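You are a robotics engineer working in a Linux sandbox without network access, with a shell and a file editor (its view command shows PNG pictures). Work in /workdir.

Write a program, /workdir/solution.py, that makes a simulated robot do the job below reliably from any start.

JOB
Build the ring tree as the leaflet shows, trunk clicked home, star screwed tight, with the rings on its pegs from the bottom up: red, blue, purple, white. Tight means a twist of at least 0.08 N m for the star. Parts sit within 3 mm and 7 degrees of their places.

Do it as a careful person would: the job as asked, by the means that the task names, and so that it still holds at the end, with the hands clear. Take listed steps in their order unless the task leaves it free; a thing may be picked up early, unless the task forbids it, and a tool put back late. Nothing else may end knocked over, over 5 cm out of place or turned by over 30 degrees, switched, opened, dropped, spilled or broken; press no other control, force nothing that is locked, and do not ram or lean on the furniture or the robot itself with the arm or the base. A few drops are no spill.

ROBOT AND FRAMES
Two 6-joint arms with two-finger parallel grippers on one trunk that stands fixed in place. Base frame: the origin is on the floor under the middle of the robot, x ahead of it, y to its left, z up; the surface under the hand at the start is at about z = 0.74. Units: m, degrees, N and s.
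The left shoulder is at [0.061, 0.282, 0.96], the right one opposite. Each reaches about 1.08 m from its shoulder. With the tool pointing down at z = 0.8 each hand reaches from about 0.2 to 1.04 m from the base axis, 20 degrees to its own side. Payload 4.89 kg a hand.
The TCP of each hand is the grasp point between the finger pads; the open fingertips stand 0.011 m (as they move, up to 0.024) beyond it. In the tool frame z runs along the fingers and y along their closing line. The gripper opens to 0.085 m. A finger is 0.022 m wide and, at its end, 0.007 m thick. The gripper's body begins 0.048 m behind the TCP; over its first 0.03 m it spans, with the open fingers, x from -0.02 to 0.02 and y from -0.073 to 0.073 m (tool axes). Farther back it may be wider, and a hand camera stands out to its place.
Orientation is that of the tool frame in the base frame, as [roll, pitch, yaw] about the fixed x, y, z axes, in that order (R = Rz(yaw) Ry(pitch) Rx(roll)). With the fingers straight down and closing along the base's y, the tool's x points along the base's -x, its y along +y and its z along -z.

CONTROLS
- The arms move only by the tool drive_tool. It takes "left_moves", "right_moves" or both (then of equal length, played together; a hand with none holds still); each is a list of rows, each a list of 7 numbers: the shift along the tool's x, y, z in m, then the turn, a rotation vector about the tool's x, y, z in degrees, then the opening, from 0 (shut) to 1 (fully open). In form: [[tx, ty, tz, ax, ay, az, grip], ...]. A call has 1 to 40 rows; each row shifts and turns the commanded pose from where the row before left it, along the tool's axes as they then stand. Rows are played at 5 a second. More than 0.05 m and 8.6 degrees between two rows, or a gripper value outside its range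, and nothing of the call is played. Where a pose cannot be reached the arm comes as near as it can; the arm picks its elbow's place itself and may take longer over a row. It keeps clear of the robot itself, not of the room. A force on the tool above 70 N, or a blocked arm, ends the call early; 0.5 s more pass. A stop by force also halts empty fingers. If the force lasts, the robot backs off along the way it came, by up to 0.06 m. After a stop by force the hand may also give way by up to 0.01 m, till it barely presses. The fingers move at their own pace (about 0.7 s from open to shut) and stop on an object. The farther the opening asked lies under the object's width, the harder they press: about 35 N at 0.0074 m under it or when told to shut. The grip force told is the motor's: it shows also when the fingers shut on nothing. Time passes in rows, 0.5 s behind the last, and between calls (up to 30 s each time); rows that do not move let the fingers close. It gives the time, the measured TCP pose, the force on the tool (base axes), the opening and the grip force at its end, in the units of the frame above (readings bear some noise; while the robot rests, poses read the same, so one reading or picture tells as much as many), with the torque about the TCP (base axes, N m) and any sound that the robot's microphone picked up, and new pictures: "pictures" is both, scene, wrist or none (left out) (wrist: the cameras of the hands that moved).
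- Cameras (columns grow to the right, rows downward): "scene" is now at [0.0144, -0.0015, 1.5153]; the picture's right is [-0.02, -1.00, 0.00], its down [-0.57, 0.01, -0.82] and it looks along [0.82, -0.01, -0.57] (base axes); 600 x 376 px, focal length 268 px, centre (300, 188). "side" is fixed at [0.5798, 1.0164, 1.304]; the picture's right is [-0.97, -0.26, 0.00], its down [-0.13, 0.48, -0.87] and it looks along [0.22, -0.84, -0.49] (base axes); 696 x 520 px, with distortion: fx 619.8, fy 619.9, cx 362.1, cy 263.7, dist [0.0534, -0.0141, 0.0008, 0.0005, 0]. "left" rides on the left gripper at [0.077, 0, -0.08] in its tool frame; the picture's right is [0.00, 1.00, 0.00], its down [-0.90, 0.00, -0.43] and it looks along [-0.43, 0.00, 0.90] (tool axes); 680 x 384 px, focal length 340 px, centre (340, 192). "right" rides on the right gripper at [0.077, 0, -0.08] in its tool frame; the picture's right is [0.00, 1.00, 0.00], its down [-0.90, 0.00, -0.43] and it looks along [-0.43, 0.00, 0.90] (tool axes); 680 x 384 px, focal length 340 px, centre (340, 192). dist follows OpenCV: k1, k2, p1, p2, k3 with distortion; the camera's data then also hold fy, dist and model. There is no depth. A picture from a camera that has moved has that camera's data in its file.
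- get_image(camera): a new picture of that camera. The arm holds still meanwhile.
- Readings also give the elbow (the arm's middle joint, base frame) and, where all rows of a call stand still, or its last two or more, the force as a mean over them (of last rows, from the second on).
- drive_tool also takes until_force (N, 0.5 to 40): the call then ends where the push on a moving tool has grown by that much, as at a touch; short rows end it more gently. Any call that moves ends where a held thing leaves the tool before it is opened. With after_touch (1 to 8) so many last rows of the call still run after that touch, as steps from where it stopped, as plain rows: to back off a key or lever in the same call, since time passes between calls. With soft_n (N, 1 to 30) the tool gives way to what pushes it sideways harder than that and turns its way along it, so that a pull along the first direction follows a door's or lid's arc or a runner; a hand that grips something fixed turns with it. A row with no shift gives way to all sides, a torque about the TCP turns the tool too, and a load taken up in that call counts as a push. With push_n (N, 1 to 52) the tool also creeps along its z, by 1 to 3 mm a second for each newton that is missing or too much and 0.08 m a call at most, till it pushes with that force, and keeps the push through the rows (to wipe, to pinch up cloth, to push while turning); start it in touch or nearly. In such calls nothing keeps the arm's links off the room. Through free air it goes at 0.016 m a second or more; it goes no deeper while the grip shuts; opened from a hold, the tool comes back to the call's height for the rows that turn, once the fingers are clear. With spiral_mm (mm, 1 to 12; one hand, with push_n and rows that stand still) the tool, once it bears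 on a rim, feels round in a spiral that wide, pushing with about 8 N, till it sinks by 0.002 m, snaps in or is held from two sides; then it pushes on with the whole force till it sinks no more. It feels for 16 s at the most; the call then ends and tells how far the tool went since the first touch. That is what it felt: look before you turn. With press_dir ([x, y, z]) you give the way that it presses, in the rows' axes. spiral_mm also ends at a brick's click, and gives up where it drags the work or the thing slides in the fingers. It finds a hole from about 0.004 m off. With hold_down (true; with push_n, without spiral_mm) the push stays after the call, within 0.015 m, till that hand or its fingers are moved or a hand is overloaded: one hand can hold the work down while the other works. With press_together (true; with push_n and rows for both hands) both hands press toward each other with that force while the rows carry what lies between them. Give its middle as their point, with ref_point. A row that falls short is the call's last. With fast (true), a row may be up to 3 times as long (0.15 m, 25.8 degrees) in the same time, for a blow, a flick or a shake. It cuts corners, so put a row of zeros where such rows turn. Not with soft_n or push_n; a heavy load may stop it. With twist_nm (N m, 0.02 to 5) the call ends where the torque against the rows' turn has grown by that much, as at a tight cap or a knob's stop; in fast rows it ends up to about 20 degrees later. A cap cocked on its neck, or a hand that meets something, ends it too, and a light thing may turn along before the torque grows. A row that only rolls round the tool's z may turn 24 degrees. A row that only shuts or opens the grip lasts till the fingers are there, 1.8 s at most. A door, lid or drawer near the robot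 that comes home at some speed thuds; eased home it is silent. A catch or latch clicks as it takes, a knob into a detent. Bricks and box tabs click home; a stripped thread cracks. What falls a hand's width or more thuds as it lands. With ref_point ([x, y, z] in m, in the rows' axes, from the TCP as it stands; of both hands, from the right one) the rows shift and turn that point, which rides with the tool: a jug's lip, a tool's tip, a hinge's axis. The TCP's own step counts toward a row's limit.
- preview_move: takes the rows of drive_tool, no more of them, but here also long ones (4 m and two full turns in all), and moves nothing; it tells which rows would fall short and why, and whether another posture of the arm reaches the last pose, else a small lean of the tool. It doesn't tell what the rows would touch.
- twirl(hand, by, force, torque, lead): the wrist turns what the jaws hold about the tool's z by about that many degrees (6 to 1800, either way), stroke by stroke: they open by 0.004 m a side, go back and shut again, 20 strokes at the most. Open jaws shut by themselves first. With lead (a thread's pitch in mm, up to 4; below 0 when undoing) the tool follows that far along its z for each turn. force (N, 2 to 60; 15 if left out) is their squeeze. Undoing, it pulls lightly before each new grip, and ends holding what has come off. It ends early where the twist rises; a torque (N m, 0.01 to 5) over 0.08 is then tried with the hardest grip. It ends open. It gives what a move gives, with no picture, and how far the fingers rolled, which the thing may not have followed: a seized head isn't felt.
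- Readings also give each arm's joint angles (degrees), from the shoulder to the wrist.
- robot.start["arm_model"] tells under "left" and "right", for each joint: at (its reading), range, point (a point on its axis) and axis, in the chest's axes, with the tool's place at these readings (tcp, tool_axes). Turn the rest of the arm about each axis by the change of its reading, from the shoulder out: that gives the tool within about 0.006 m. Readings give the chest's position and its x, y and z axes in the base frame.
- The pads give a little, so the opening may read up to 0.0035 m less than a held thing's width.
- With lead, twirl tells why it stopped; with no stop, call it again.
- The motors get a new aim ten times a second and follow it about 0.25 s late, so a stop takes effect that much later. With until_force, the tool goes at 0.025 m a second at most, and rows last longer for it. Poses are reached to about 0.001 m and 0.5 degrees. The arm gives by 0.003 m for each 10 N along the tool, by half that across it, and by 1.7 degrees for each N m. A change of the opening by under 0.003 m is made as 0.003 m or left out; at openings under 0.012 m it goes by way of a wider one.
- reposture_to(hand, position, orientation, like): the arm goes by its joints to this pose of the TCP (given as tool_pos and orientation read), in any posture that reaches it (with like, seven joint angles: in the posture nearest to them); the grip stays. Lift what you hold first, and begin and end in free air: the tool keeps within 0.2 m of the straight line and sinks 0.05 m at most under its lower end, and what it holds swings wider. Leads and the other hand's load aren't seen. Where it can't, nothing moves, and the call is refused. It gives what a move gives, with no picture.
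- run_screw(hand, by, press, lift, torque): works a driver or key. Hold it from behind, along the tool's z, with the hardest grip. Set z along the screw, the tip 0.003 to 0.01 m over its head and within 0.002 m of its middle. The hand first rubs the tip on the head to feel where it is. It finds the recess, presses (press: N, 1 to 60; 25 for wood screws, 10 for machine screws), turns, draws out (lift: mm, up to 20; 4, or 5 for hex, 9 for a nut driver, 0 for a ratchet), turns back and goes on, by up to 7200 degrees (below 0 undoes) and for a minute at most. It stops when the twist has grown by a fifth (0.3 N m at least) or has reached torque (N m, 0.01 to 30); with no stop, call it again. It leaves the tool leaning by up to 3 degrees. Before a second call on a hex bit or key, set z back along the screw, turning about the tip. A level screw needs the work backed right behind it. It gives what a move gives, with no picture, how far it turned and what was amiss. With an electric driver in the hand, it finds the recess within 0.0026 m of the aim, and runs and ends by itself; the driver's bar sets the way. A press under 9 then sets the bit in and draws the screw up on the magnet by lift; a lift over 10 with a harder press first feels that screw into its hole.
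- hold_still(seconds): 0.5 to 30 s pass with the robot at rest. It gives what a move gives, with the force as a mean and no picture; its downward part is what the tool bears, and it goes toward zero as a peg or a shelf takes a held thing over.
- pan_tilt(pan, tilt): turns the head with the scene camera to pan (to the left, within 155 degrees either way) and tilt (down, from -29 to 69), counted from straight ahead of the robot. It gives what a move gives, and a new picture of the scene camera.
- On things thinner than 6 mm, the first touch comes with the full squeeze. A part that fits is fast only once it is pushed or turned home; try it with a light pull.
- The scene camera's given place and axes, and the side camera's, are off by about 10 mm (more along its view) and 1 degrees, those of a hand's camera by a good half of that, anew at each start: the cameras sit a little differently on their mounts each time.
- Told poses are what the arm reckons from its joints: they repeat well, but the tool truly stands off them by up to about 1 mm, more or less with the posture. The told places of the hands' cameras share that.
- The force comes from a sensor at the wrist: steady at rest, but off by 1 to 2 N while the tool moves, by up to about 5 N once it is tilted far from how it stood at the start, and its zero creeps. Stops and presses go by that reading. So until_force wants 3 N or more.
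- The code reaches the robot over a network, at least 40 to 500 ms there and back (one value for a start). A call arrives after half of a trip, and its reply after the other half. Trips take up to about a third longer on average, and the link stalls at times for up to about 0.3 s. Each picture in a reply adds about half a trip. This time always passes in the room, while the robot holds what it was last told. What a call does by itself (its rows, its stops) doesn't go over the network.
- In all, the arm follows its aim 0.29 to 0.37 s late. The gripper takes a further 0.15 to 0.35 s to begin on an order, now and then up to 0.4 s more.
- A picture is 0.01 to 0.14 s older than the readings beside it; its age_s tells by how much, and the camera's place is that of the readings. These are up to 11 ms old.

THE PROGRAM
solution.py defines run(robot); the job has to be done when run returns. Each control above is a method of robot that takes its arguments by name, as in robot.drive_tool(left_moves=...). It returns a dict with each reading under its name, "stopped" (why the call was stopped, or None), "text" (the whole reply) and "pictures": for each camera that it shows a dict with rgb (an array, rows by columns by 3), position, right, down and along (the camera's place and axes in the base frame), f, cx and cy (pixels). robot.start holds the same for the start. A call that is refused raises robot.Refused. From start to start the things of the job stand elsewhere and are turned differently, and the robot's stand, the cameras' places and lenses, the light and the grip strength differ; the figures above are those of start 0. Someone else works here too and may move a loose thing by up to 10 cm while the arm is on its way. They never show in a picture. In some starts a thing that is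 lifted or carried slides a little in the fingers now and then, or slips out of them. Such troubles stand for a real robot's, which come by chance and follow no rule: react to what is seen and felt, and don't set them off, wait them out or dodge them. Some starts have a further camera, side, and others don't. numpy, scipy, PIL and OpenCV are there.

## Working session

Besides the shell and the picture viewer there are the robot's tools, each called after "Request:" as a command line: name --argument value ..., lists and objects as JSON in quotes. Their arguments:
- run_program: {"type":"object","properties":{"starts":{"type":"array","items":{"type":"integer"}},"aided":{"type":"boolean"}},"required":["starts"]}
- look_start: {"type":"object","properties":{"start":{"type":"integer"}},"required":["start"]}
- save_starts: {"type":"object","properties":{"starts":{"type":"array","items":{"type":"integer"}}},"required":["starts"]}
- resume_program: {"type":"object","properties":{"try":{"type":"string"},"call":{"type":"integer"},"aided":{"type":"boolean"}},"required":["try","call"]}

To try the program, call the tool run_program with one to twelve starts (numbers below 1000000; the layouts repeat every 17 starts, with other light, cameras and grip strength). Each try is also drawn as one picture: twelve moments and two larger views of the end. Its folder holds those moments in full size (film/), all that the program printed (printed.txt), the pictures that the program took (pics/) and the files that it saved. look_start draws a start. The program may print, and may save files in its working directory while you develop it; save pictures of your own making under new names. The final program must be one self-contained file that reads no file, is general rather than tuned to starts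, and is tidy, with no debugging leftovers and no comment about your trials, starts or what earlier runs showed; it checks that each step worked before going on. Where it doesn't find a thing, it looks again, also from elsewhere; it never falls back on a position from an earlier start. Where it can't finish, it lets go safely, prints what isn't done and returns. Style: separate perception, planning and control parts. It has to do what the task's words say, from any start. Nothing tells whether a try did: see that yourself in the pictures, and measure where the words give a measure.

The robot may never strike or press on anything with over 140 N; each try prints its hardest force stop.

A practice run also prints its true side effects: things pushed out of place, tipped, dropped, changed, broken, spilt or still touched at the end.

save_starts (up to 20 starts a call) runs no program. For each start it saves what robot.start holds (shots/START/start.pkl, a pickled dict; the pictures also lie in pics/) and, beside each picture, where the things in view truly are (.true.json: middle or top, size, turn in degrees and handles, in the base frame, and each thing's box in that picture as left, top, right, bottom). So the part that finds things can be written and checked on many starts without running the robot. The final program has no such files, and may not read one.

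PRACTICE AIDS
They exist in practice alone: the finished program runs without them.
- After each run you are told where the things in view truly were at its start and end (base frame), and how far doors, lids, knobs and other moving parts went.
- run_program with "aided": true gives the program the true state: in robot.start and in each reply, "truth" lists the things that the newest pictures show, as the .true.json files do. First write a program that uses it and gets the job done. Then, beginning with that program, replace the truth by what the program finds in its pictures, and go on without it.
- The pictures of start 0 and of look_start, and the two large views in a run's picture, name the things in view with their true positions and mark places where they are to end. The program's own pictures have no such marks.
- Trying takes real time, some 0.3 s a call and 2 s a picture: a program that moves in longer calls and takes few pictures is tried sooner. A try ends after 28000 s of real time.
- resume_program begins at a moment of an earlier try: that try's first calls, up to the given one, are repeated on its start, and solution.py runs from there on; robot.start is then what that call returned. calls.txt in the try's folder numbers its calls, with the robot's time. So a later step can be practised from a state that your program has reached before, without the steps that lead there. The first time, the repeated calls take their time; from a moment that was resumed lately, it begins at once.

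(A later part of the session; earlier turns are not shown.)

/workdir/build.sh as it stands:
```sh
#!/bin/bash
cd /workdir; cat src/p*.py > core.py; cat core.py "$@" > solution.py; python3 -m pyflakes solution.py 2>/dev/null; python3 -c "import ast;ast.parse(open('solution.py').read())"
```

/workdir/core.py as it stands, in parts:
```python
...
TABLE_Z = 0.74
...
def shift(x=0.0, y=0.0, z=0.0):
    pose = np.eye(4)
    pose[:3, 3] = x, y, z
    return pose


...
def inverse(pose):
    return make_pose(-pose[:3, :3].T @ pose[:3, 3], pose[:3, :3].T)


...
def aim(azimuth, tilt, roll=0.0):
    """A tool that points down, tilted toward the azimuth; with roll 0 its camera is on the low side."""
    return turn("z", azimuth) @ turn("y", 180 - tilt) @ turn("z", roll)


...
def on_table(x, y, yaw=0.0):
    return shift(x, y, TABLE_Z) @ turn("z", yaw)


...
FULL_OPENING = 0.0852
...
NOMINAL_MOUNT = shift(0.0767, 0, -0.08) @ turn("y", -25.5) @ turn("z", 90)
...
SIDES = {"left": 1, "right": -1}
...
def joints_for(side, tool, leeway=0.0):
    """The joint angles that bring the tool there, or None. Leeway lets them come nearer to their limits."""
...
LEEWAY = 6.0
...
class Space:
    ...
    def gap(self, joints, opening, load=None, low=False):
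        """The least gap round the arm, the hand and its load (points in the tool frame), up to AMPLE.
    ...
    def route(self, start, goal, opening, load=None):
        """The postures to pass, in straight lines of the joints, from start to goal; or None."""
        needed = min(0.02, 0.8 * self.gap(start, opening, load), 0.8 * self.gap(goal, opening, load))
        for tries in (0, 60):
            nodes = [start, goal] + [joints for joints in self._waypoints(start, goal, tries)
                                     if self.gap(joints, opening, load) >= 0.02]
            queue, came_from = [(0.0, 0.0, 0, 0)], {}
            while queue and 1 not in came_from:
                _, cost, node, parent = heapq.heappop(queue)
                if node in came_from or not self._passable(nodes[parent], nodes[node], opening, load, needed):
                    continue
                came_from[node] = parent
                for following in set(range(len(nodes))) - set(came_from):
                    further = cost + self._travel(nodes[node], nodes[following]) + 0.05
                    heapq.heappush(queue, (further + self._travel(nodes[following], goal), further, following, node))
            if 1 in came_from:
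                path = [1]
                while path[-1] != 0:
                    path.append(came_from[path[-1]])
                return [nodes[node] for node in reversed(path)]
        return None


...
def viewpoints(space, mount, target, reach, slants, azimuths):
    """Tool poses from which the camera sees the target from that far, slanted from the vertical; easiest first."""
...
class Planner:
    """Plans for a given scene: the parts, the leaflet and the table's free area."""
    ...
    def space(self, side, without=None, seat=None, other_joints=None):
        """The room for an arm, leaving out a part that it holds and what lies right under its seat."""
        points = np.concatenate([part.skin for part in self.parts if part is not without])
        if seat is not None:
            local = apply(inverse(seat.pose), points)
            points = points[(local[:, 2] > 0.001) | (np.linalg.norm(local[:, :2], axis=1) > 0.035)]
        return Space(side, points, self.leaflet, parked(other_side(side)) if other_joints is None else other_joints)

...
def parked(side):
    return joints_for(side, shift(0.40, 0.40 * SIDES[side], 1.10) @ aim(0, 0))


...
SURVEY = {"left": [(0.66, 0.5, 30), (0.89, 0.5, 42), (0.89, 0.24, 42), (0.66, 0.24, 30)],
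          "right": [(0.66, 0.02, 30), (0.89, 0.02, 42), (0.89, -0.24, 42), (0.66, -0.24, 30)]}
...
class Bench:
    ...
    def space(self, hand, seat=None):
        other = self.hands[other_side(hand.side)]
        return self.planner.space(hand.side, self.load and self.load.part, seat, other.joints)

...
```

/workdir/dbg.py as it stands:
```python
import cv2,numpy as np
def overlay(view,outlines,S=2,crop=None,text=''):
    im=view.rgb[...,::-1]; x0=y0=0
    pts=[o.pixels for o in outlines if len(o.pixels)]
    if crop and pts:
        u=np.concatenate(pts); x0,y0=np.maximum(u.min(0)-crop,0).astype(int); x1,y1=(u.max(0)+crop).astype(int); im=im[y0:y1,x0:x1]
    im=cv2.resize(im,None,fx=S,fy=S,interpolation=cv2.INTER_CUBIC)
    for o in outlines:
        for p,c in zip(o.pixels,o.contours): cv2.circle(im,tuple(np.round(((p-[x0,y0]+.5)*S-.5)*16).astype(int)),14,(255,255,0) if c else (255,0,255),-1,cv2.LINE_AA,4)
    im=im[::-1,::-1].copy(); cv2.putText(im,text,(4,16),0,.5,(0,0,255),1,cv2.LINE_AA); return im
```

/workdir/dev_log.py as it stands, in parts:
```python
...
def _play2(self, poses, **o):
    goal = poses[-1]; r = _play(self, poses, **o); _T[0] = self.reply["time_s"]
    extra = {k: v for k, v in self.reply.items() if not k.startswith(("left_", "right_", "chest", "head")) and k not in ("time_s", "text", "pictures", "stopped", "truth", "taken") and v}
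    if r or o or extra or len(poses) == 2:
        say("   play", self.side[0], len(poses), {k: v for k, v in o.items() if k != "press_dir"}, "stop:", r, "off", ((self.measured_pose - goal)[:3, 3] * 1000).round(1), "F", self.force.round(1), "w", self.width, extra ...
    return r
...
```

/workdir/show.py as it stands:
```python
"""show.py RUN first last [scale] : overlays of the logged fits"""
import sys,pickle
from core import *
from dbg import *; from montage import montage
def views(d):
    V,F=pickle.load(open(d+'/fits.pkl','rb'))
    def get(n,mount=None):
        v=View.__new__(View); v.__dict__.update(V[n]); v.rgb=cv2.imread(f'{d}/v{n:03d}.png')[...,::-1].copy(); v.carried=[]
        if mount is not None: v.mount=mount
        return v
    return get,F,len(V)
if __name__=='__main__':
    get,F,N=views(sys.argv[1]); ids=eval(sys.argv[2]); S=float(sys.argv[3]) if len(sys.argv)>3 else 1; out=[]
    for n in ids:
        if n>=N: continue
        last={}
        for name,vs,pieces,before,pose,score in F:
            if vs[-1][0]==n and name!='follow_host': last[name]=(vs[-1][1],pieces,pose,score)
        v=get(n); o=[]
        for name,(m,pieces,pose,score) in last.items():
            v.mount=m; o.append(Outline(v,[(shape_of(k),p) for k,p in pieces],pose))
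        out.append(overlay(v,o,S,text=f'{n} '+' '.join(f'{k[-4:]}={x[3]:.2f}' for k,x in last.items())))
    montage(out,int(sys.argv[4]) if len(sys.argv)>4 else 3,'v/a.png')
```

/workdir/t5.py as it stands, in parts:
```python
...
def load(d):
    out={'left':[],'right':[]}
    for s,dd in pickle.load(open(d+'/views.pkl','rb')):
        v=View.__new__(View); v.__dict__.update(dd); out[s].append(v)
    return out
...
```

```bash
cd /workdir; cat src/p2_perception.py
```

```text
# ======================================================================================
# 2. Perception
# ======================================================================================

FREE = 1.0
FIXED = 1e-5
LEVEL = np.eye(3)[:2]
GOOD_SCORE = 0.42


def resting(kind):
    """How far the fit of a part on the table may stray: along x, y, z (m) and about x, y, z (rad)."""
    return np.array([FREE, FREE, 0.0004, FIXED, FIXED, FIXED if kind in ("bead", "ring") else FREE])


def ramp(value, low, high):
    return np.clip((value - low) / (high - low), 0, 1)


def sample(image, pixels):
    """Bilinear samples of an image at an array of (column, row) pixels."""
    flat = pixels.reshape(len(pixels), -1, 2).astype(np.float32)
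    values = cv2.remap(image, flat, None, cv2.INTER_LINEAR, borderMode=cv2.BORDER_REPLICATE)
    return values.reshape(pixels.shape[:-1] + image.shape[2:])


class View:
    """A picture of a hand's camera, with the tool's pose and opening at that time."""

    carried = ()

    def __init__(self, picture, opening, mount):
        axes = Rotation.from_matrix(np.c_[picture["right"], picture["down"], picture["along"]]).as_matrix()
        self.tool = make_pose(picture["position"], axes) @ inverse(NOMINAL_MOUNT)
        self.mount = mount
        self.opening = round(opening, 3)
        self.rgb = np.asarray(picture["rgb"])
        self.focal = picture["f"]
        self.centre = np.array([picture["cx"], picture["cy"]]) - 0.5
        self.size = np.array(self.rgb.shape[1::-1])

    @property
    def camera(self):
        return self.tool @ self.mount

    @property
    def riders(self):
        """The hand and what it carries, each as (shape, pose)."""
        return [(hand_shape(self.opening), self.tool), *self.carried]

    def project(self, points):
        local = apply(inverse(self.camera), points)
        return local[..., :2] / np.maximum(local[..., 2:], 1e-3) * self.focal + self.centre

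    def rays(self, pixels):
        return np.c_[(pixels - self.centre) / self.focal, np.ones(len(pixels))]

    def on_plane(self, pixels, height):
        """Where the rays through the pixels meet a level plane."""
        camera = self.camera
        rays = self.rays(np.atleast_2d(pixels)) @ camera[:3, :3].T
        return camera[:3, 3] + rays * ((height - camera[2, 3]) / np.minimum(rays[:, 2:], -1e-3))

    def contains(self, pixels, margin=3):
        return np.all((pixels > margin) & (pixels < self.size - 1 - margin), axis=-1)

    def shows(self, point):
        """Whether a point lies in the picture, near enough to make out a part there."""
        return bool(self.contains(self.project(point))) and np.linalg.norm(point - self.camera[:3, 3]) < 0.65

    @cached_property
    def smooth(self):
        return cv2.GaussianBlur(self.rgb.astype(np.float32), (0, 0), 0.7)

    @cached_property
    def tint(self):
        """Log red/green, log blue/green and brightness, each relative to the white table."""
        logs = np.log(self.smooth + 6)
        chroma = logs[..., [0, 2]] - logs[..., 1:2]
        light = self.smooth.mean(axis=2)
        pale = np.abs(chroma).max(axis=2) < 0.3
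        white = pale & (light >= np.percentile(light[pale], 60)) if pale.any() else ~pale
        return np.dstack([chroma - np.median(chroma[white], axis=0), light / np.median(light[white])])

    @cached_property
    def likeness(self):
        """For each paint, how much each pixel looks like it (0 to 1)."""
        red, blue, light = np.moveaxis(self.tint, 2, 0)
        warm = ramp(red, -0.1, 0.05) * ramp(red + 0.5 * blue, 0.65, 0.4)
        maps = {"green": ramp(-red, 0.18, 0.4) * ramp(blue, 0.2, 0.0),
                "red": ramp(red + 0.5 * blue, 0.45, 0.8),
                "brown": ramp(light, 0.68, 0.48) * ramp(red, 0.9, 0.6) * ramp(red, -0.2, -0.05),
                "wood": warm * ramp(red - blue, 0.2, 0.5),
                "gold": warm * ramp(-blue, 0.15, 0.55),
                "dark": ramp(light, 0.65, 0.4) * ramp(np.abs(red) + np.abs(blue), 0.6, 0.35)}
        return {name: values.astype(np.float32) for name, values in maps.items()}

    def trace(self, pixels, things):
        """Depth, paint and index of the nearest of the (shape, pose) things at each pixel."""
        rays = self.rays(pixels).astype(np.float32)
        low, high = rays[:, :2].min(axis=0), rays[:, :2].max(axis=0)
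        depth, paint, index = np.full(len(rays), np.inf), np.full(len(rays), "", "U8"), np.full(len(rays), -1)
        to_camera = inverse(self.camera)
        for number, (shape, pose) in enumerate(things):
            corners = apply(to_camera @ pose, shape.triangles)
            flat = corners[..., :2] / np.maximum(corners[..., 2:], 1e-3)
            normals = np.cross(corners[:, 1] - corners[:, 0], corners[:, 2] - corners[:, 0])
            offsets = np.sum(normals * corners[:, 0], axis=1)
            keep = np.flatnonzero((offsets < 0) & np.all((flat.max(axis=1) > low) & (flat.min(axis=1) < high), axis=1))
            if not len(keep):
                continue
            inside = np.ones((len(rays), len(keep)), bool)
            for k in range(3):
                inside &= rays @ np.cross(corners[keep, k - 1], corners[keep, k]).T.astype(np.float32) <= 0
            ray, face = np.nonzero(inside)
            face = keep[face]
            reach = offsets[face] / np.minimum(np.sum(rays[ray] * normals[face], axis=1), -1e-15)
            order = [k for k in np.argsort(-reach) if reach[k] < depth[ray[k]]]
            depth[ray[order]], paint[ray[order]], index[ray[order]] = reach[order], shape.paints[face[order]], number
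        return depth, paint, index


class Outline:
    """The edges that some rigidly joined pieces should show in a view, and the paints beside them."""

    GAP = 2.0

    def __init__(self, view, pieces, pose, others=(), with_hand=True, most=350):
        self.view, self.pose = view, pose
        eye = apply(inverse(pose), view.camera[:3, 3])
        points, tangents, contours = [], [], []
        for shape, place in pieces:
            sight = apply(inverse(place), eye) - shape.points
            a, b = np.sum(sight * shape.normal_a, axis=1) > 0, np.sum(sight * shape.normal_b, axis=1) > 0
            shown = (a ^ b) | (a & b & shape.creases)
            points.append(apply(place, shape.points[shown]))
            tangents.append(shape.tangents[shown] @ place[:3, :3].T)
            contours.append((a ^ b)[shown])
        points, tangents, contours = map(np.concatenate, (points, tangents, contours))
        total = len(points)
        keep = np.flatnonzero(view.contains(view.project(apply(pose, points)), 5))
        in_frame = len(keep) / total
        keep = keep[np.linspace(0, len(keep) - 1, min(len(keep), most)).astype(int)]
        self.points, self.contours, self.share = points[keep], contours[keep], 0.0
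        self.pixels = view.project(apply(pose, self.points))
        along = view.project(apply(pose, self.points + 1e-4 * tangents[keep])) - self.pixels
        self.normals = along[:, ::-1] * (-1, 1) / np.maximum(np.linalg.norm(along, axis=1, keepdims=True), 1e-9)
        self.paints = np.full((2, len(keep)), "", "U8")
        if len(keep):
            things = [(shape, pose @ place) for shape, place in pieces] + list(others)
            self._drop_hidden(pose, things + view.riders * with_hand, len(pieces))
            self.share *= in_frame

    def _drop_hidden(self, pose, things, own):
        probes = np.concatenate([self.pixels + step * self.normals for step in (self.GAP, -self.GAP, 0.3, -0.3)])
        depth, paint, index = (values.reshape(4, -1) for values in self.view.trace(probes, things))
        nearer = depth < apply(inverse(self.view.camera) @ pose, self.points)[:, 2] - 0.002
        covered = (nearer[:2] & (index[:2] >= own)).any(axis=0)
        shown = ~covered & ~(nearer[2] & nearer[3])
        self.share = 1 - covered.mean()
        self.paints = paint[:2]
        self.keep(shown)

    def keep(self, chosen):
        self.points, self.pixels, self.normals, self.contours = (
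            values[chosen] for values in (self.points, self.pixels, self.normals, self.contours))
        self.paints = self.paints[:, chosen]

    def scores(self, shifts=np.zeros((1, 3))):
        """How well the paints change across the edges as they should, for each shift of the pieces."""
        total, count = np.zeros(len(shifts)), 0
        pixels = self.view.project(apply(self.pose, self.points)[:, None] + shifts)
        for name, likeness in self.view.likeness.items():
            sides = (self.paints[0] == name).astype(int) - (self.paints[1] == name)
            if sides.any():
                at, gap = pixels[sides != 0], (self.GAP * sides[:, None] * self.normals)[sides != 0][:, None]
                total += np.sum(sample(likeness, at + gap) - sample(likeness, at - gap), axis=0)
                count += np.count_nonzero(sides)
        return total / max(count, 15)

    def best_shift(self, radius, axes=LEVEL):
        """The best shift within the radius along two axes, and its score."""
        best, step = np.zeros(3), max(0.0004, radius / 12)
        for reach, spacing in ((radius, step), (step, step / 4)):
            steps = np.arange(-round(reach / spacing), round(reach / spacing) + 1) * spacing
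            shifts = best + np.stack(np.meshgrid(steps, steps), axis=-1).reshape(-1, 2) @ axes
            scores = self.scores(shifts)
            chosen = np.argmax(scores - 0.03 * np.linalg.norm(shifts, axis=1) / radius)
            best = shifts[chosen]
        return best, float(scores[chosen])

    def _agreement(self, lines):
        """For places along each edge's normal, whether the paints change there the way they should."""
        agreement = np.where(self.paints[0] == self.paints[1], 0.5, 1.0)[:, None] * np.ones(lines.shape[1])
        for name, likeness in self.view.likeness.items():
            sides = (self.paints[0] == name).astype(int) - (self.paints[1] == name)
            if sides.any():
                at, gap = lines[sides != 0], (1.2 * sides[:, None] * self.normals)[sides != 0][:, None]
                agreement[sides != 0] *= 0.05 + ramp(sample(likeness, at + gap) - sample(likeness, at - gap), -0.1, 0.3)
        return agreement

    def match(self, pose, reach):
        """Seeks the sharpest change of colour across each edge: (points, normals, pixels, weights)."""
        view = self.view
        pixels = view.project(apply(pose, self.points))
        if not len(pixels):
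            return self.points, self.normals, pixels, np.zeros(0)
        offsets = np.arange(-reach - 1, reach + 1.01, 0.25)
        lines = pixels[:, None] + offsets[:, None] * self.normals[:, None]
        along = self.normals[:, None, ::-1] * (-1, 1)
        colours = sum(sample(view.smooth, lines + k * along) for k in (-1, 0, 1)) / 3
        change = np.linalg.norm(colours[:, 6:] - colours[:, :-6], axis=2)
        offsets = offsets[3:-3]
        peaks = (change[:, 1:-1] >= change[:, :-2]) & (change[:, 1:-1] > change[:, 2:])
        nearness = np.exp(-0.5 * (offsets[1:-1] / (0.8 * reach)) ** 2)
        agreement = self._agreement(lines[:, 4:-4])
        merit = peaks * change[:, 1:-1] * nearness * agreement
        rows, best = np.arange(len(pixels)), merit.argmax(axis=1) + 1
        before, peak, after = (change[rows, best + k] for k in (-1, 0, 1))
        found = offsets[best] + 0.125 * (before - after) / np.minimum(before - 2 * peak + after, -1e-6)
        weights = peaks.any(axis=1) * ramp(peak, 5, 25) * agreement[rows, best - 1] * np.where(self.contours, 1, 0.3)
        good = weights > 0
        return self.points[good], self.normals[good], (pixels + found[:, None] * self.normals)[good], weights[good]


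@dataclass
class Fit:
    pose: np.ndarray
    score: float
    share: float

    @property
    def good(self):
        return self.score >= GOOD_SCORE


def alone(kind):
    return [(shape_of(kind), np.eye(4))]


def as_things(parts):
    return [(part.shape, part.pose) for part in parts]


def centre_of(pieces):
    shape, place = pieces[0]
    return apply(place, (shape.low + shape.high) / 2)


def refine(views, pieces, pose, slack, others=(), axes=np.eye(4), reaches=(3, 2, 1.5), prior=None):
    """Moves the pieces until their edges lie on those in the views.

    slack holds the pose near the prior (by default the given pose), along and about the given axes.
    """
    prior = pose if prior is None else prior
    pivot = make_pose(apply(prior, centre_of(pieces)), axes[:3, :3])
    local = inverse(pivot) @ prior
    start = inverse(pivot) @ pose @ inverse(local)
    step = np.r_[start[:3, 3], Rotation.from_matrix(start[:3, :3]).as_rotvec()]
    for stage, reach in enumerate(reaches):
        if stage in (0, len(reaches) - 1):
            outlines = [Outline(view, pieces, pose, others) for view in views]
        matches = [outline.match(pose, reach) for outline in outlines]
        weights = np.concatenate([match[3] * 60 / max(60, len(match[3])) for match in matches])

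        def misses(values):
            moved = pivot @ twist(values) @ local
            return np.concatenate([np.sum((view.project(apply(moved, points)) - pixels) * normals, axis=1)
                                   for view, (points, normals, pixels, _) in zip(views, matches)])

        slopes = np.stack([(misses(step + 1e-5 * axis) - misses(step)) / 1e-5 for axis in np.eye(6)], axis=1)
        stiffness = 0.7 ** 2 / np.minimum(slack, [0.03] * 3 + [0.5] * 3) ** 2
        for _ in range(4):
            errors = misses(step)
            trust = weights / (1 + (errors / (0.35 * reach)) ** 2)
            step -= np.linalg.solve(slopes.T @ (slopes * trust[:, None]) + np.diag(stiffness),
                                    slopes.T @ (trust * errors) + stiffness * step)
        pose = pivot @ twist(step) @ local
    return judge(views, pieces, pose, others)


def judge(views, pieces, pose, others=()):
    """How well the views bear out that the pieces are at this pose."""
    outlines = [Outline(view, pieces, pose, others) for view in views]
    counts = np.array([len(outline.points) + 1e-6 for outline in outlines])
    scores = np.array([outline.scores()[0] for outline in outlines])
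    return Fit(pose, float(scores @ counts / counts.sum()), max(outline.share for outline in outlines))


def search(view, pieces, pose, radius, turns=(0,), others=(), axes=LEVEL):
    """The best pose within a radius along two axes, turned about the third by one of the turns."""
    middle, best = apply(pose, centre_of(pieces)), None
    for degrees in sorted(turns, key=abs):
        turned = twist(np.r_[middle, np.cross(*axes) * math.radians(degrees)]) @ shift(*-middle) @ pose
        outline = Outline(view, pieces, turned, others, most=200)
        offset, score = outline.best_shift(radius, axes)
        if best is None or score > best.score + 0.01:
            best = Fit(shift(*offset) @ turned, score, outline.share)
    return best


def locate(view, kind, pose, radius, yaws=(0,), others=()):
    """Finds a part that rests on the table near the given pose."""
    rough = search(view, alone(kind), pose, radius, yaws, others)
    if rough.score < 0.5 * GOOD_SCORE:
        return rough
    return refine([view], alone(kind), rough.pose, resting(kind), others)


def follow_load(view, kind, pose, others=()):
    """Finds a held part near where it should be; it can slide and turn only between the pads."""
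    rough = search(view, alone(kind), pose, 0.008, (0, -3, 3, -7, 7), others, view.tool[:3, [0, 2]].T)
    prior = rough.pose if distance(rough.pose, pose) > 0.0015 or angle_between(rough.pose, pose) > 1 else pose
    slack = np.array([0.0008, 0.0004, 0.0008, 0.004, 0.02, 0.004])
    return refine([view], alone(kind), rough.pose, slack, others, view.tool, prior=prior)


def follow_tree(views, tree, others=()):
    """Finds the tree near where it last stood; gives the pose of its base."""
    base = tree[0].pose
    pieces = [(part.shape, inverse(base) @ part.pose) for part in tree]
    rough = search(views[0], pieces, base, 0.008, (0, -3, 3), others)
    slack = np.array([0.002, 0.002, 0.0005, FIXED, FIXED, 0.01])
    return refine(views, pieces, rough.pose, slack, others, prior=rough.pose if distance(rough.pose, base) > 0.003 else base)


def follow_host(views, host, others=()):
    """Fits the part of the tree that the next one goes on, within the play that it has."""
    if host.kind == "trunk":
        slack = np.array([0.0003, 0.0003, 0.0003, 0.003, 0.003, 0.005])
    else:
        slack = np.array([0.0006, 0.0006, 0.0004, 0.002, 0.002, 0.02])
    return refine(views, alone(host.kind), host.pose, slack, others)


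# ---- finding loose parts

def blobs(view, paint, height, least_area):
    """Patches of a paint, each as its points on a level plane at that height over the table."""
    mask = cv2.morphologyEx((view.likeness[paint] > 0.5).astype(np.uint8), cv2.MORPH_CLOSE, np.ones((3, 3)))
    count, labels, stats, _ = cv2.connectedComponentsWithStats(mask)
    for label in range(1, count):
        if stats[label, cv2.CC_STAT_AREA] < 8:
            continue
        points = view.on_plane(np.argwhere(labels == label)[:, ::-1].astype(float), TABLE_Z + height)
        sight = np.median(points, axis=0) - view.camera[:3, 3]
        reach = np.linalg.norm(sight)
        if reach < 0.75 and len(points) * (reach / view.focal) ** 2 > least_area and -sight[2] > 0.35 * reach:
            yield points[:, :2]


def spread(points):
    """Middle, bearing, length and width of the smallest rectangle round the points."""
    middle, (length, width), angle = cv2.minAreaRect(points.astype(np.float32) * 1000)
    if width > length:
        length, width, angle = width, length, angle + 90
    return np.array(middle) / 1000, angle, length / 1000, width / 1000


def guesses(view, kinds):
    """Guesses at loose parts from patches of colour: (kind, pose, radius, yaws) to search from."""
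    for points in blobs(view, "red", 0.042, 1.2e-3) if "base" in kinds else ():
        middle, _, length, _ = spread(points)
        if length < 0.11:
            yield "base", on_table(*middle), 0.012, range(0, 90, 8)
    for points in blobs(view, "green", 0.009, 6e-4):
        middle, angle, length, width = spread(points)
        for kind, true_length in BOUGH_LENGTHS.items():
            if abs(length - true_length) < 0.022 and width < 0.06:
                yaws = range(-40, 41, 8) if kind == "top bough" else (-3, 0, 3)
                yield kind, on_table(*middle, angle), 0.008, yaws
    for points in blobs(view, "wood", 0.012, 2.5e-4):
        middle, angle, length, width = spread(points)
        if 0.19 < length < 0.26 and width < 0.07:
            for end in (0, 180):
                yield "trunk", on_table(*middle, angle + end) @ lying("trunk"), 0.015, (-2, 0, 2)
        elif 0.024 < width and length < 0.11:
            ends = [0] if length < 0.07 else [-0.25 * length, 0.25 * length]
            for along in ends:
                yield "bead", on_table(*middle, angle) @ shift(along), 0.014, (0,)
    for points in blobs(view, "gold", 0.009, 2e-5):
        middle, angle, length, width = spread(points)
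        if 0.012 < length < 0.045:
            yield "ring", on_table(*middle), 0.012, (0,)
        elif 0.045 < length < 0.095 and width > 0.033:
            yield "star", on_table(*middle) @ lying("star"), 0.012, range(0, 360, 12)


def overlap(a, b):
    """Whether two parts would have to share their space."""
    if np.linalg.norm(a.middle - b.middle) > 0.25:
        return False
    return any(np.all((inside > first.shape.low + 0.003) & (inside < first.shape.high - 0.003), axis=1).mean() > 0.05
               or np.linalg.norm((first.middle - second.middle)[:2]) < 0.015
               for first, second in ((a, b), (b, a))
               for inside in [apply(inverse(first.pose), second.skin)])


def sightings(view, kinds, others=()):
    """The loose parts of these kinds that a view shows, best first."""
    found = []
    for kind, pose, radius, yaws in guesses(view, kinds):
        if kind in kinds:
            fit = locate(view, kind, pose, radius, yaws, others)
            if fit.good and fit.share > 0.6:
                found.append(Part(kind, fit.pose, fit.score * fit.share))
    return sorted(found, key=lambda part: -part.score)


def confirm(views, part, others=()):
    """Fits a loose part to all the views that should show it, and scores it by them."""
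    showing = [view for view in views if view.shows(part.middle)
               and Outline(view, alone(part.kind), part.pose, others, most=60).share > 0.55]
    if not showing:
        return Part(part.kind, part.pose)
    pose = refine(showing, alone(part.kind), part.pose, resting(part.kind), others).pose
    scores = [Outline(view, alone(part.kind), pose, others, most=160).best_shift(0.005)[1] for view in showing]
    return Part(part.kind, pose, np.mean(scores) * (1 - 0.3 / len(showing)))


def find_parts(views, wanted, known=()):
    """The loose parts that the views agree on; wanted tells how many there are of each kind."""
    others, candidates = as_things(known), []
    for part in sorted((part for view in views for part in sightings(view, wanted, others)), key=lambda p: -p.score):
        if not any(part.kind == other.kind and distance(part.pose, other.pose) < 0.008 for other in candidates):
            candidates.append(part)
    found = []
    confirmed = [confirm(views, part, others) for part in candidates]
    for part in sorted(confirmed, key=lambda part: (part.kind == "ring", -part.score)):
        room = sum(other.kind == part.kind for other in found) < wanted[part.kind]
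        if room and part.score > 0.7 * GOOD_SCORE and not any(overlap(part, other) for other in [*found, *known]):
            found.append(part)
    for ring in (part for part in found if part.kind == "ring"):
        around = as_things(part for part in [*found, *known] if part is not ring)
        ring.colour_votes = sum(band_votes(view, ring.pose, around) for view in views)
    return found


def band_votes(view, pose, others=()):
    """How many pixels of a ring's band speak for each of the ring colours."""
    around = circle(48)
    facing = around @ apply(inverse(pose), view.camera[:3, 3])[:2]
    around = around[facing > 0.5 * facing.max()]
    points = np.concatenate([np.c_[0.0117 * around, np.full(len(around), z)] for z in (0.003, 0.0045, 0.006)])
    pixels = view.project(apply(pose, points))
    things = [(shape_of("ring"), pose), *view.riders, *others]
    pixels = pixels[view.contains(pixels)]
    pixels = pixels[view.trace(pixels, things)[1] == "band"] if len(pixels) else pixels
    if len(pixels) < 6:
        return np.zeros(len(RING_COLOURS))
    tints = sample(np.ascontiguousarray(view.tint[..., :2]), pixels)
    hues = np.degrees(np.arctan2(tints[:, 1], tints[:, 0]))
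    strength = np.linalg.norm(tints, axis=1)
    votes = [ramp(strength, 0.15, 0.35) * ramp(np.abs(hues - hue), 38, 22) for hue in (-12, 118, 52)]
    votes.append(ramp(strength, 0.25, 0.12))
    height = np.linalg.norm(np.diff(view.project(apply(pose, [(0, 0, 0), (0, 0, 0.0085)])), axis=0))
    return np.mean(votes, axis=1) * max(0.0, height - 2.5)


def name_colours(rings, colours):
    """Shares the colours out among the rings, as their votes fit best."""
    if rings:
        votes = np.array([ring.colour_votes / (ring.colour_votes.sum() + 1) for ring in rings])
        rows, columns = linear_sum_assignment(-votes[:, [RING_COLOURS.index(colour) for colour in colours]])
        for row, column in zip(rows, columns):
            rings[row].colour = colours[column]


def find_leaflet(views, parts):
    """The frame at the middle of the leaflet's lower edge: the nearest long dark line behind the parts."""
    step = 0.003
    xs = np.arange(np.median([part.middle[0] for part in parts]), 1.25, step)
    ys = np.arange(*ROOM_Y, 3 * step)
    grid = np.dstack([*np.meshgrid(xs, ys, indexing="ij"), np.full((len(xs), len(ys)), TABLE_Z)])
    lines = np.zeros(grid.shape[:2], np.float32)
    for view in views:
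        light, pixels = np.ascontiguousarray(view.tint[..., 2]), view.project(grid)
        grooves = cv2.morphologyEx(light, cv2.MORPH_BLACKHAT, np.ones((7, 1)))
        pale = cv2.erode(light, np.ones((9, 9))) > 0.35
        lines = np.maximum(lines, ramp(sample(grooves * pale, pixels), 0.04, 0.1) * view.contains(pixels))
    lines = cv2.dilate(lines, np.ones((2, 1)))
    along = np.arange(-round(LEAFLET_WIDTH / 6 / step), round(LEAFLET_WIDTH / 6 / step) + 1)
    options = []
    for yaw in range(-20, 21):
        kernel = np.zeros((2 * len(along) + 1, len(along)), np.float32)
        kernel[len(along) - np.round(3 * along * math.tan(math.radians(yaw))).astype(int), along - along[0]] = 1
        scores = cv2.filter2D(lines, -1, kernel / len(along), borderType=cv2.BORDER_CONSTANT)
        options += [(xs[i] - 0.1 * scores[i, j], xs[i], ys[j], yaw) for i, j in np.argwhere(scores > 0.75)]
    return on_table(*min(options)[1:]) if options else None


# ---- calibration of a hand's camera

@lru_cache(maxsize=None)
def pad_shape(side):
    """The end of an open finger, with its rounded corners."""
    tip, corner = fingertip(FULL_OPENING) - 0.0003, 0.005
    arc = circle(24)[:7] * corner + (PAD_HALF_WIDTH - corner, tip - corner)
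    section = np.vstack([arc, arc[::-1] * (-1, 1), [(-PAD_HALF_WIDTH, tip - 0.03), (PAD_HALF_WIDTH, tip - 0.03)]])
    low, high = sorted((side * FULL_OPENING / 2, side * (FULL_OPENING / 2 + 0.006)))
    return Shape(loft(section, [(0, low), (1, low), (1, high), (0, high)], "dark", turn("x", 90)))


def pad_outline(view, side):
    """The edges at the tip and round the inner face of an open finger, which stand free in the picture."""
    outline = Outline(view, [(pad_shape(side), np.eye(4))], view.tool, with_hand=False)
    behind_tip = fingertip(FULL_OPENING) - outline.points[:, 2]
    inner_face = np.abs(outline.points[:, 1]) < FULL_OPENING / 2 + 1e-4
    outline.keep(outline.contours & (behind_tip < 0.022) & (inner_face | (behind_tip < 0.004)))
    return outline


def fit_mount(views, pad_matches, base_matches=(), base=np.eye(4), scale=1.0):
    """Sets the views' mount, and finds the base's pose, so that all matched edges agree."""
    start = views[0].mount

    def misses(values):
        errors = [np.r_[values[:3] / 0.02, values[3:6] / 0.01, values[6:] / 0.1] * 0.3]
        for matches, on_hand in ((base_matches, False), (pad_matches, True)):
            for view, (points, normals, pixels, weights) in matches:
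                view.mount = start @ twist(values[:6])
                pose = view.tool if on_hand else base @ shift(*values[6:9]) @ turn("z", math.degrees(values[9]))
                errors.append(np.sum((view.project(apply(pose, points)) - pixels) * normals, axis=1) * np.sqrt(weights))
        return np.concatenate(errors)

    best = least_squares(misses, np.zeros(10), loss="cauchy", f_scale=scale, x_scale="jac", max_nfev=25).x
    for view in views:
        view.mount = start @ twist(best[:6])
    return base @ shift(*best[6:9]) @ turn("z", math.degrees(best[9]))


def match_pads(views, reach):
    return [(view, pad_outline(view, side).match(view.tool, reach)) for view in views for side in (1, -1)]


def calibrate_on_fingers(views):
    """Roughly places the camera on the hand, from where the open fingers show."""
    matches = []
    for view, side in itertools.product(views, (1, -1)):
        outline = pad_outline(view, side)
        offset, score = outline.best_shift(0.014, view.camera[:3, :2].T)
        if score > GOOD_SCORE:
            pixels = view.project(apply(view.tool, outline.points) + offset)
            matches.append((view, (outline.points, outline.normals, pixels, score)))
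    fit_mount(views, matches, scale=3.0)
    for reach in (4, 2):
        fit_mount(views, match_pads(views, reach), scale=reach / 3)
    return views[0].mount


def calibrate_on_base(views, base_poses):
    """Places the camera on the hand from views of the base, given its pose in each; also returns the base's fit."""
    base, matches = base_poses[0], []
    for view, pose in zip(views, base_poses):
        pose = min((pose @ twin for twin in symmetries("base")), key=lambda other: angle_between(base, other))
        matches.append((view, Outline(view, alone("base"), pose).match(pose, 3)))
    for reach in (4, 2, 1.5):
        base = fit_mount(views, match_pads(views, reach), matches, base, reach / 3)
        matches = [(view, Outline(view, alone("base"), base).match(base, reach)) for view in views]
    return views[0].mount, judge(views, alone("base"), base)
```

```bash
cd /workdir; python3 - <<'E'
import re
p='src/p4_grasps.py'; s=open(p).read()
s=s.replace("points = np.concatenate([part.skin for part in self.parts if part is not without])","points = np.concatenate([part.skin for part in self.parts if part is not without] + [np.zeros((0, 3))])")
open(p,'w').write(s)
p='src/p6_job.py'; s=open(p).read()
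s=s.replace("""            return seat.pose @ turned @ shift(z=0) if height is None else \\
                seat.pose @ shift(z=seat.entry + height) @ turned @ inverse(load.pose)""","""            return seat.pose @ shift(z=seat.entry + height) @ turned @ inverse(load.pose)""")
open(p,'w').write(s)
E
./build.sh dev_log.py dev_e1.py
python3 - <<'E'
from core import *
for side in SIDES:
    sp=Planner([],on_table(0.96,0.2),None).space(side); sp.floor+=0.09
    for x,y,sl in [(0.66, 0.5, 30), (0.89, 0.5, 42), (0.89, 0.24, 42), (0.66, 0.24, 30)] if side=='left' else SURVEY['right']:
        print(side,x,y,len(viewpoints(sp,NOMINAL_MOUNT,(x,y,TABLE_Z),0.37,[sl,sl+10,sl-10],[0])))
E
```

```text
left 0.66 0.5 4
left 0.89 0.5 4
left 0.89 0.24 3
left 0.66 0.24 3
right 0.66 0.02 6
right 0.89 0.02 4
right 0.89 -0.24 3
right 0.66 -0.24 3
```

Request:
run_program --starts '[1]'

```text
start 1: the program ran to its end; ended at 18 s after 10 calls; force stops 0; side effects: none; picture: runs/008_start1/film.png
truly, at the start (base frame, m): tree base middle [0.764, 0.247, 0.765], turned 28.0 degrees; wooden bead middle [0.631, -0.054, 0.753], turned 154.0 degrees; longest bough middle [0.919, 0.395, 0.757], turned 77.0 degrees; red ring middle [0.881, 0.032, 0.745], turned -42.0 degrees; red ring middle [0.737, -0.129, 0.745], turned 146.0 degrees; wooden bead middle [0.905, 0.23, 0.753], turned -74.0 degrees; long bough middle [0.719, 0.548, 0.757], turned -9.0 degrees; blue ring middle [0.63, -0.171, 0.745], turned 123.0 degrees; blue ring middle [0.716, 0.044, 0.745], turned 167.0 degrees; wooden bead middle [0.942, 0.004, 0.753], turned 174.0 degrees; medium bough middle [0.553, 0.351, 0.757], turned -101.0 degrees; purple ring middle [0.747, -0.005, 0.745], turned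 109.0 degrees; purple ring middle [0.749, -0.061, 0.745], turned -1.0 degrees; wooden bead middle [0.632, 0.106, 0.753], turned 52.0 degrees; short bough middle [0.726, 0.433, 0.757], turned 64.0 degrees; white ring middle [0.563, 0.228, 0.745], turned -35.0 degrees
truly, at the end (base frame, m): tree base middle [0.764, 0.247, 0.765], turned 28.0 degrees; wooden bead middle [0.631, -0.054, 0.753], turned 154.0 degrees; longest bough middle [0.919, 0.395, 0.757], turned 77.0 degrees; red ring middle [0.881, 0.032, 0.745], turned -42.0 degrees; red ring middle [0.737, -0.129, 0.745], turned 146.0 degrees; wooden bead middle [0.905, 0.23, 0.753], turned -74.0 degrees; long bough middle [0.719, 0.548, 0.757], turned -9.0 degrees; blue ring middle [0.63, -0.171, 0.745], turned 123.0 degrees; blue ring middle [0.716, 0.044, 0.745], turned 167.0 degrees; wooden bead middle [0.942, 0.004, 0.753], turned 174.0 degrees; medium bough middle [0.553, 0.351, 0.757], turned -101.0 degrees; purple ring middle [0.747, -0.005, 0.745], turned 109.0 degrees; purple ring middle [0.749, -0.061, 0.745], turned -1.0 degrees; wooden bead middle [0.632, 0.106, 0.753], turned 52.0 degrees; short bough middle [0.726, 0.433, 0.757], turned 64.0 degrees; white ring middle [0.563, 0.228, 0.745], turned -35.0 degrees
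```

```bash
cd /workdir; cat runs/008_start1/log.txt; cat runs/008_start1/calls.txt | cut -c1-200
```

```text
   3.5    play r 13 {} stop: None off [ 0.3 -0.7  0. ] F [ 0.5  0.5 -0.3] w 0.0852 {"right joints allow a turn about the tool's z of": [190.0, -150.0]}
   6.0    play l 8 {} stop: None off [-0.4  0.   0.4] F [-0.1 -0.5  0.1] w 0.0852 {"left joints allow a turn about the tool's z of": [150.0, -200.0]}
   8.6    play l 7 {} stop: None off [-0.2  0.1 -0.2] F [-1.  -0.2  0.1] w 0.0852 {"left joints allow a turn about the tool's z of": [150.0, -190.0]}
  11.8    play l 10 {} stop: None off [-0.4  0.4  0.3] F [-0.5 -0.5  0.2] w 0.0852 {"left joints allow a turn about the tool's z of": [180.0, -170.0]}
  14.5    play l 7 {} stop: None off [-0.1  0.1 -0.3] F [-0.1 -0.1 -0.1] w 0.0852 {"left joints allow a turn about the tool's z of": [180.0, -170.0]}
  17.7    play l 10 {} stop: None off [-0.4  0.3 -0.1] F [ 0.3 -0.7 -0.2] w 0.0852 {"left joints allow a turn about the tool's z of": [150.0, -190.0]}
  17.7 Traceback (most recent call last):
  File "solution.py", line 1686, in run
    b.first_survey(); keep_state(b, "s0")
    ~~~~~~~~~~~~~~^^
  File "solution.py", line 1517, in first_survey
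    views = {side: self.overview(side) for side in SIDES}
                   ~~~~~~~~~~~~~^^^^^^
  File "solution.py", line 1499, in overview
    views = [self.view_of(side, (x, y, TABLE_Z), 0.37, [slant, slant + 10, slant - 10],
             ~~~~~~~~~~~~^^^^^^^^^^^^^^^^^^^^^^^^^^^^^^^^^^^^^^^^^^^^^^^^^^^^^^^^^^^^^^
                          [swing] if not self.tree else [swing, swing - 30, swing + 30], 0.09)
                          ^^^^^^^^^^^^^^^^^^^^^^^^^^^^^^^^^^^^^^^^^^^^^^^^^^^^^^^^^^^^^^^^^^^^
  File "solution.py", line 1493, in view_of
    self.go(hand, tools[0], space)
    ~~~~~~~^^^^^^^^^^^^^^^^^^^^^^^
  File "solution.py", line 1466, in go
    raise Trouble(f"no free way for the {hand.side} hand")
<run_path>.Trouble: no free way for the right hand

1 3.5 s drive_tool
2 6.0 s drive_tool
3 6.2 s get_image
4 8.6 s drive_tool
5 8.9 s get_image
6 11.8 s drive_tool
7 12.1 s get_image
8 14.5 s drive_tool
9 14.7 s get_image
10 17.7 s drive_tool
```

```bash
cd /workdir; python3 - <<'E'
from core import *
side='right'
sp=Planner([],on_table(0.96,0.2),None).space(side); sp.floor+=0.09
tools=viewpoints(sp,NOMINAL_MOUNT,(0.66,0.02,TABLE_Z),0.37,[30,40,20],[0])
st=parked(side); print(st, sp.gap(st,FULL_OPENING))
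for t in tools:
    j=joints_for(side,t,LEEWAY); print(j.round(1), t[:3,3].round(3), sp.gap(j,FULL_OPENING), sp.route(st,j,FULL_OPENING) is not None)
import pickle
s=pickle.load(open('shots/1/start.pkl','rb'))
print({k:v for k,v in s.items() if 'joint' in k or 'tool_pos' in k})
print(parked('left'))
E
```

```text
[-19.80210278 -24.88872091 115.40452499  90.51580408  90.
 -19.80210278] -0.005425162102407247
[ 30.7  23.1  86.3 113.2  92.3  30.6] [0.558 0.02  0.987] 0.03 False
[27.1 31.  69.8 96.  87.5 27. ] [0.602 0.02  1.001] 0.03 False
[ 34.9  18.2  99.9 130.1  98.2  34.1] [0.516 0.02  0.965] 0.03 False
[  46.    26.4  119.   190.7  126.4 -149.6] [0.497 0.02  0.952] 0.03 False
[  40.8   21.3  112.3  171.2  117.8 -148.8] [0.537 0.02  0.977] 0.03 False
[  51.1   36.2  121.7  211.9  135.1 -152.8] [0.463 0.02  0.92 ] 0.03 False
{'left_tool_pos': [0.6309, 0.3192, 0.9949], 'left_joint angles': [-3.4, 13.1, 0.0, 97.3, 110.5, 90.0, -3.4], 'right_tool_pos': [0.5721, -0.1562, 0.9942], 'right_joint angles': [13.8, 12.7, 0.0, 98.0, 110.7, 90.0, 13.8]}
[-19.80210278 -24.88872091 115.40452499  90.51580408  90.
 -19.80210278]
```

```bash
cd /workdir; python3 - <<'E'
p='src/p4_grasps.py'; s=open(p).read()
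s=s.replace('''shift(0.40, 0.40 * SIDES[side], 1.10) @ aim(0, 0))''','''shift(0.38, 0.40 if side == "left" else -0.34, 1.10) @ aim(0, 0))''')
open(p,'w').write(s)
p='src/p3_planning.py'; s=open(p).read()
s=s.replace('''        needed = min(0.02, 0.8 * self.gap(start, opening, load), 0.8 * self.gap(goal, opening, load))
''','''        at_ends = min(self.gap(start, opening, load), self.gap(goal, opening, load))
        needed = min(0.02, 0.8 * at_ends, at_ends - 0.001)
''')
open(p,'w').write(s)
p='dev_log.py'; s=open(p).read()
s=s.replace('not k.startswith(("left_", "right_", "chest", "head"))','not k.startswith(("left", "right", "chest", "head"))')
open(p,'w').write(s)
E
./build.sh dev_log.py dev_e1.py
python3 - <<'E'
from core import *
for side in SIDES:
    sp=Planner([],on_table(0.96,0.2),None).space(side); sp.floor+=0.09
    st=parked(side); print(st.round(1), sp.gap(st,FULL_OPENING))
    for x,y,sl in SURVEY[side]:
        t=viewpoints(sp,NOMINAL_MOUNT,(x,y,TABLE_Z),0.37,[sl,sl+10,sl-10],[0])[0]
        j=joints_for(side,t); print(sp.route(st,j,FULL_OPENING) is not None)
E
```

```text
[-21.1 -28.2 117.1  88.9  90.  -21.1] 0.03
True
True
True
True
[ -9.9 -26.6 116.3  89.7  90.   -9.9] 0.03
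True
True
True
True
```

Request:
run_program --starts '[1]'

```text
start 1: the program ran to its end; ended at 110 s after 36 calls; force stops 0; side effects: rt trunk is still touched; picture: runs/009_start1/film.png
truly, at the start (base frame, m): tree base middle [0.764, 0.247, 0.765], turned 28.0 degrees; wooden bead middle [0.631, -0.054, 0.753], turned 154.0 degrees; longest bough middle [0.919, 0.395, 0.757], turned 77.0 degrees; red ring middle [0.881, 0.032, 0.745], turned -42.0 degrees; red ring middle [0.737, -0.129, 0.745], turned 146.0 degrees; wooden bead middle [0.905, 0.23, 0.753], turned -74.0 degrees; long bough middle [0.719, 0.548, 0.757], turned -9.0 degrees; blue ring middle [0.63, -0.171, 0.745], turned 123.0 degrees; blue ring middle [0.716, 0.044, 0.745], turned 167.0 degrees; wooden bead middle [0.942, 0.004, 0.753], turned 174.0 degrees; medium bough middle [0.553, 0.351, 0.757], turned -101.0 degrees; purple ring middle [0.747, -0.005, 0.745], turned 109.0 degrees; purple ring middle [0.749, -0.061, 0.745], turned -1.0 degrees; wooden bead middle [0.632, 0.106, 0.753], turned 52.0 degrees; short bough middle [0.726, 0.433, 0.757], turned 64.0 degrees; white ring middle [0.563, 0.228, 0.745], turned -35.0 degrees
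truly, at the end (base frame, m): tree base middle [0.764, 0.247, 0.765], turned 28.0 degrees; wooden bead middle [0.631, -0.054, 0.753], turned 154.0 degrees; longest bough middle [0.919, 0.395, 0.757], turned 77.0 degrees; red ring middle [0.881, 0.032, 0.745], turned -42.0 degrees; red ring middle [0.737, -0.129, 0.745], turned 146.0 degrees; wooden bead middle [0.905, 0.23, 0.753], turned -74.0 degrees; long bough middle [0.719, 0.548, 0.757], turned -9.0 degrees; blue ring middle [0.63, -0.171, 0.745], turned 123.0 degrees; blue ring middle [0.716, 0.044, 0.745], turned 167.0 degrees; wooden bead middle [0.942, 0.004, 0.753], turned 174.0 degrees; medium bough middle [0.553, 0.351, 0.757], turned -101.0 degrees; purple ring middle [0.747, -0.005, 0.745], turned 109.0 degrees; purple ring middle [0.749, -0.061, 0.745], turned -1.0 degrees; wooden bead middle [0.632, 0.106, 0.753], turned 52.0 degrees; short bough middle [0.726, 0.433, 0.757], turned 64.0 degrees; white ring middle [0.563, 0.228, 0.745], turned -35.0 degrees
```

```bash
cd /workdir; cat runs/009_start1/log.txt; ls runs/009_start1
```

```text
  67.4 STATE s0
  67.4 PICK trunk [ 0.576 -0.059] right tilt 68 cam low at [-0.022 -0.     0.116] cost 1.2 to base
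  95.5    locate trunk v [12] score 0.88 share 0.71 d(mm)=[0.1 0.2 0.1] r=[-0.   0.   0.1]
  99.7    play r 8 {'until_force': 6} stop: None off [0.2 0.2 0.5] F [-0.1  0.7  0.1] w 0.032 
 101.3    play r 2 {} stop: None off [0.3 0.2 0.3] F [0.1 0.3 0.4] w 0.014 
 109.4    follow_load trunk v [14] score 0.97 share 0.30 d(mm)=[-0.6 -0.   0.4] r=[-0.2  0.7  0. ]
 109.4    follow_tree base v [14] score 0.00 share 0.00 d(mm)=[0. 0. 0.] r=[0. 0. 0.]
 109.4 Traceback (most recent call last):
  File "solution.py", line 1704, in run
    trunk = put("trunk", seat_for("trunk", b.tree[0])); keep_state(b, "s1")
  File "solution.py", line 1692, in put
    b.pick(plan); view = b.line_up(seat, plan.turned)
                         ~~~~~~~~~^^^^^^^^^^^^^^^^^^^
  File "solution.py", line 1594, in line_up
    self.look_at_tree(views[:1] + views[1:][-1:], seat.host)
    ~~~~~~~~~~~~~~~~~^^^^^^^^^^^^^^^^^^^^^^^^^^^^^^^^^^^^^^^
  File "solution.py", line 1575, in look_at_tree
    raise Trouble("the tree isn't where it was")
<run_path>.Trouble: the tree isn't where it was

calls.txt
film
film.png
fits.pkl
log.txt
pics
printed.txt
s0.pkl
solution.py
v000.png
v001.png
v002.png
v003.png
v004.png
v005.png
v006.png
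v007.png
v008.png
v009.png
v010.png
v011.png
v012.png
v013.png
v014.png
```

```bash
cd /workdir; python3 show.py runs/009_start1 "range(12,15)" 1 2
```

```text
(no output)
```

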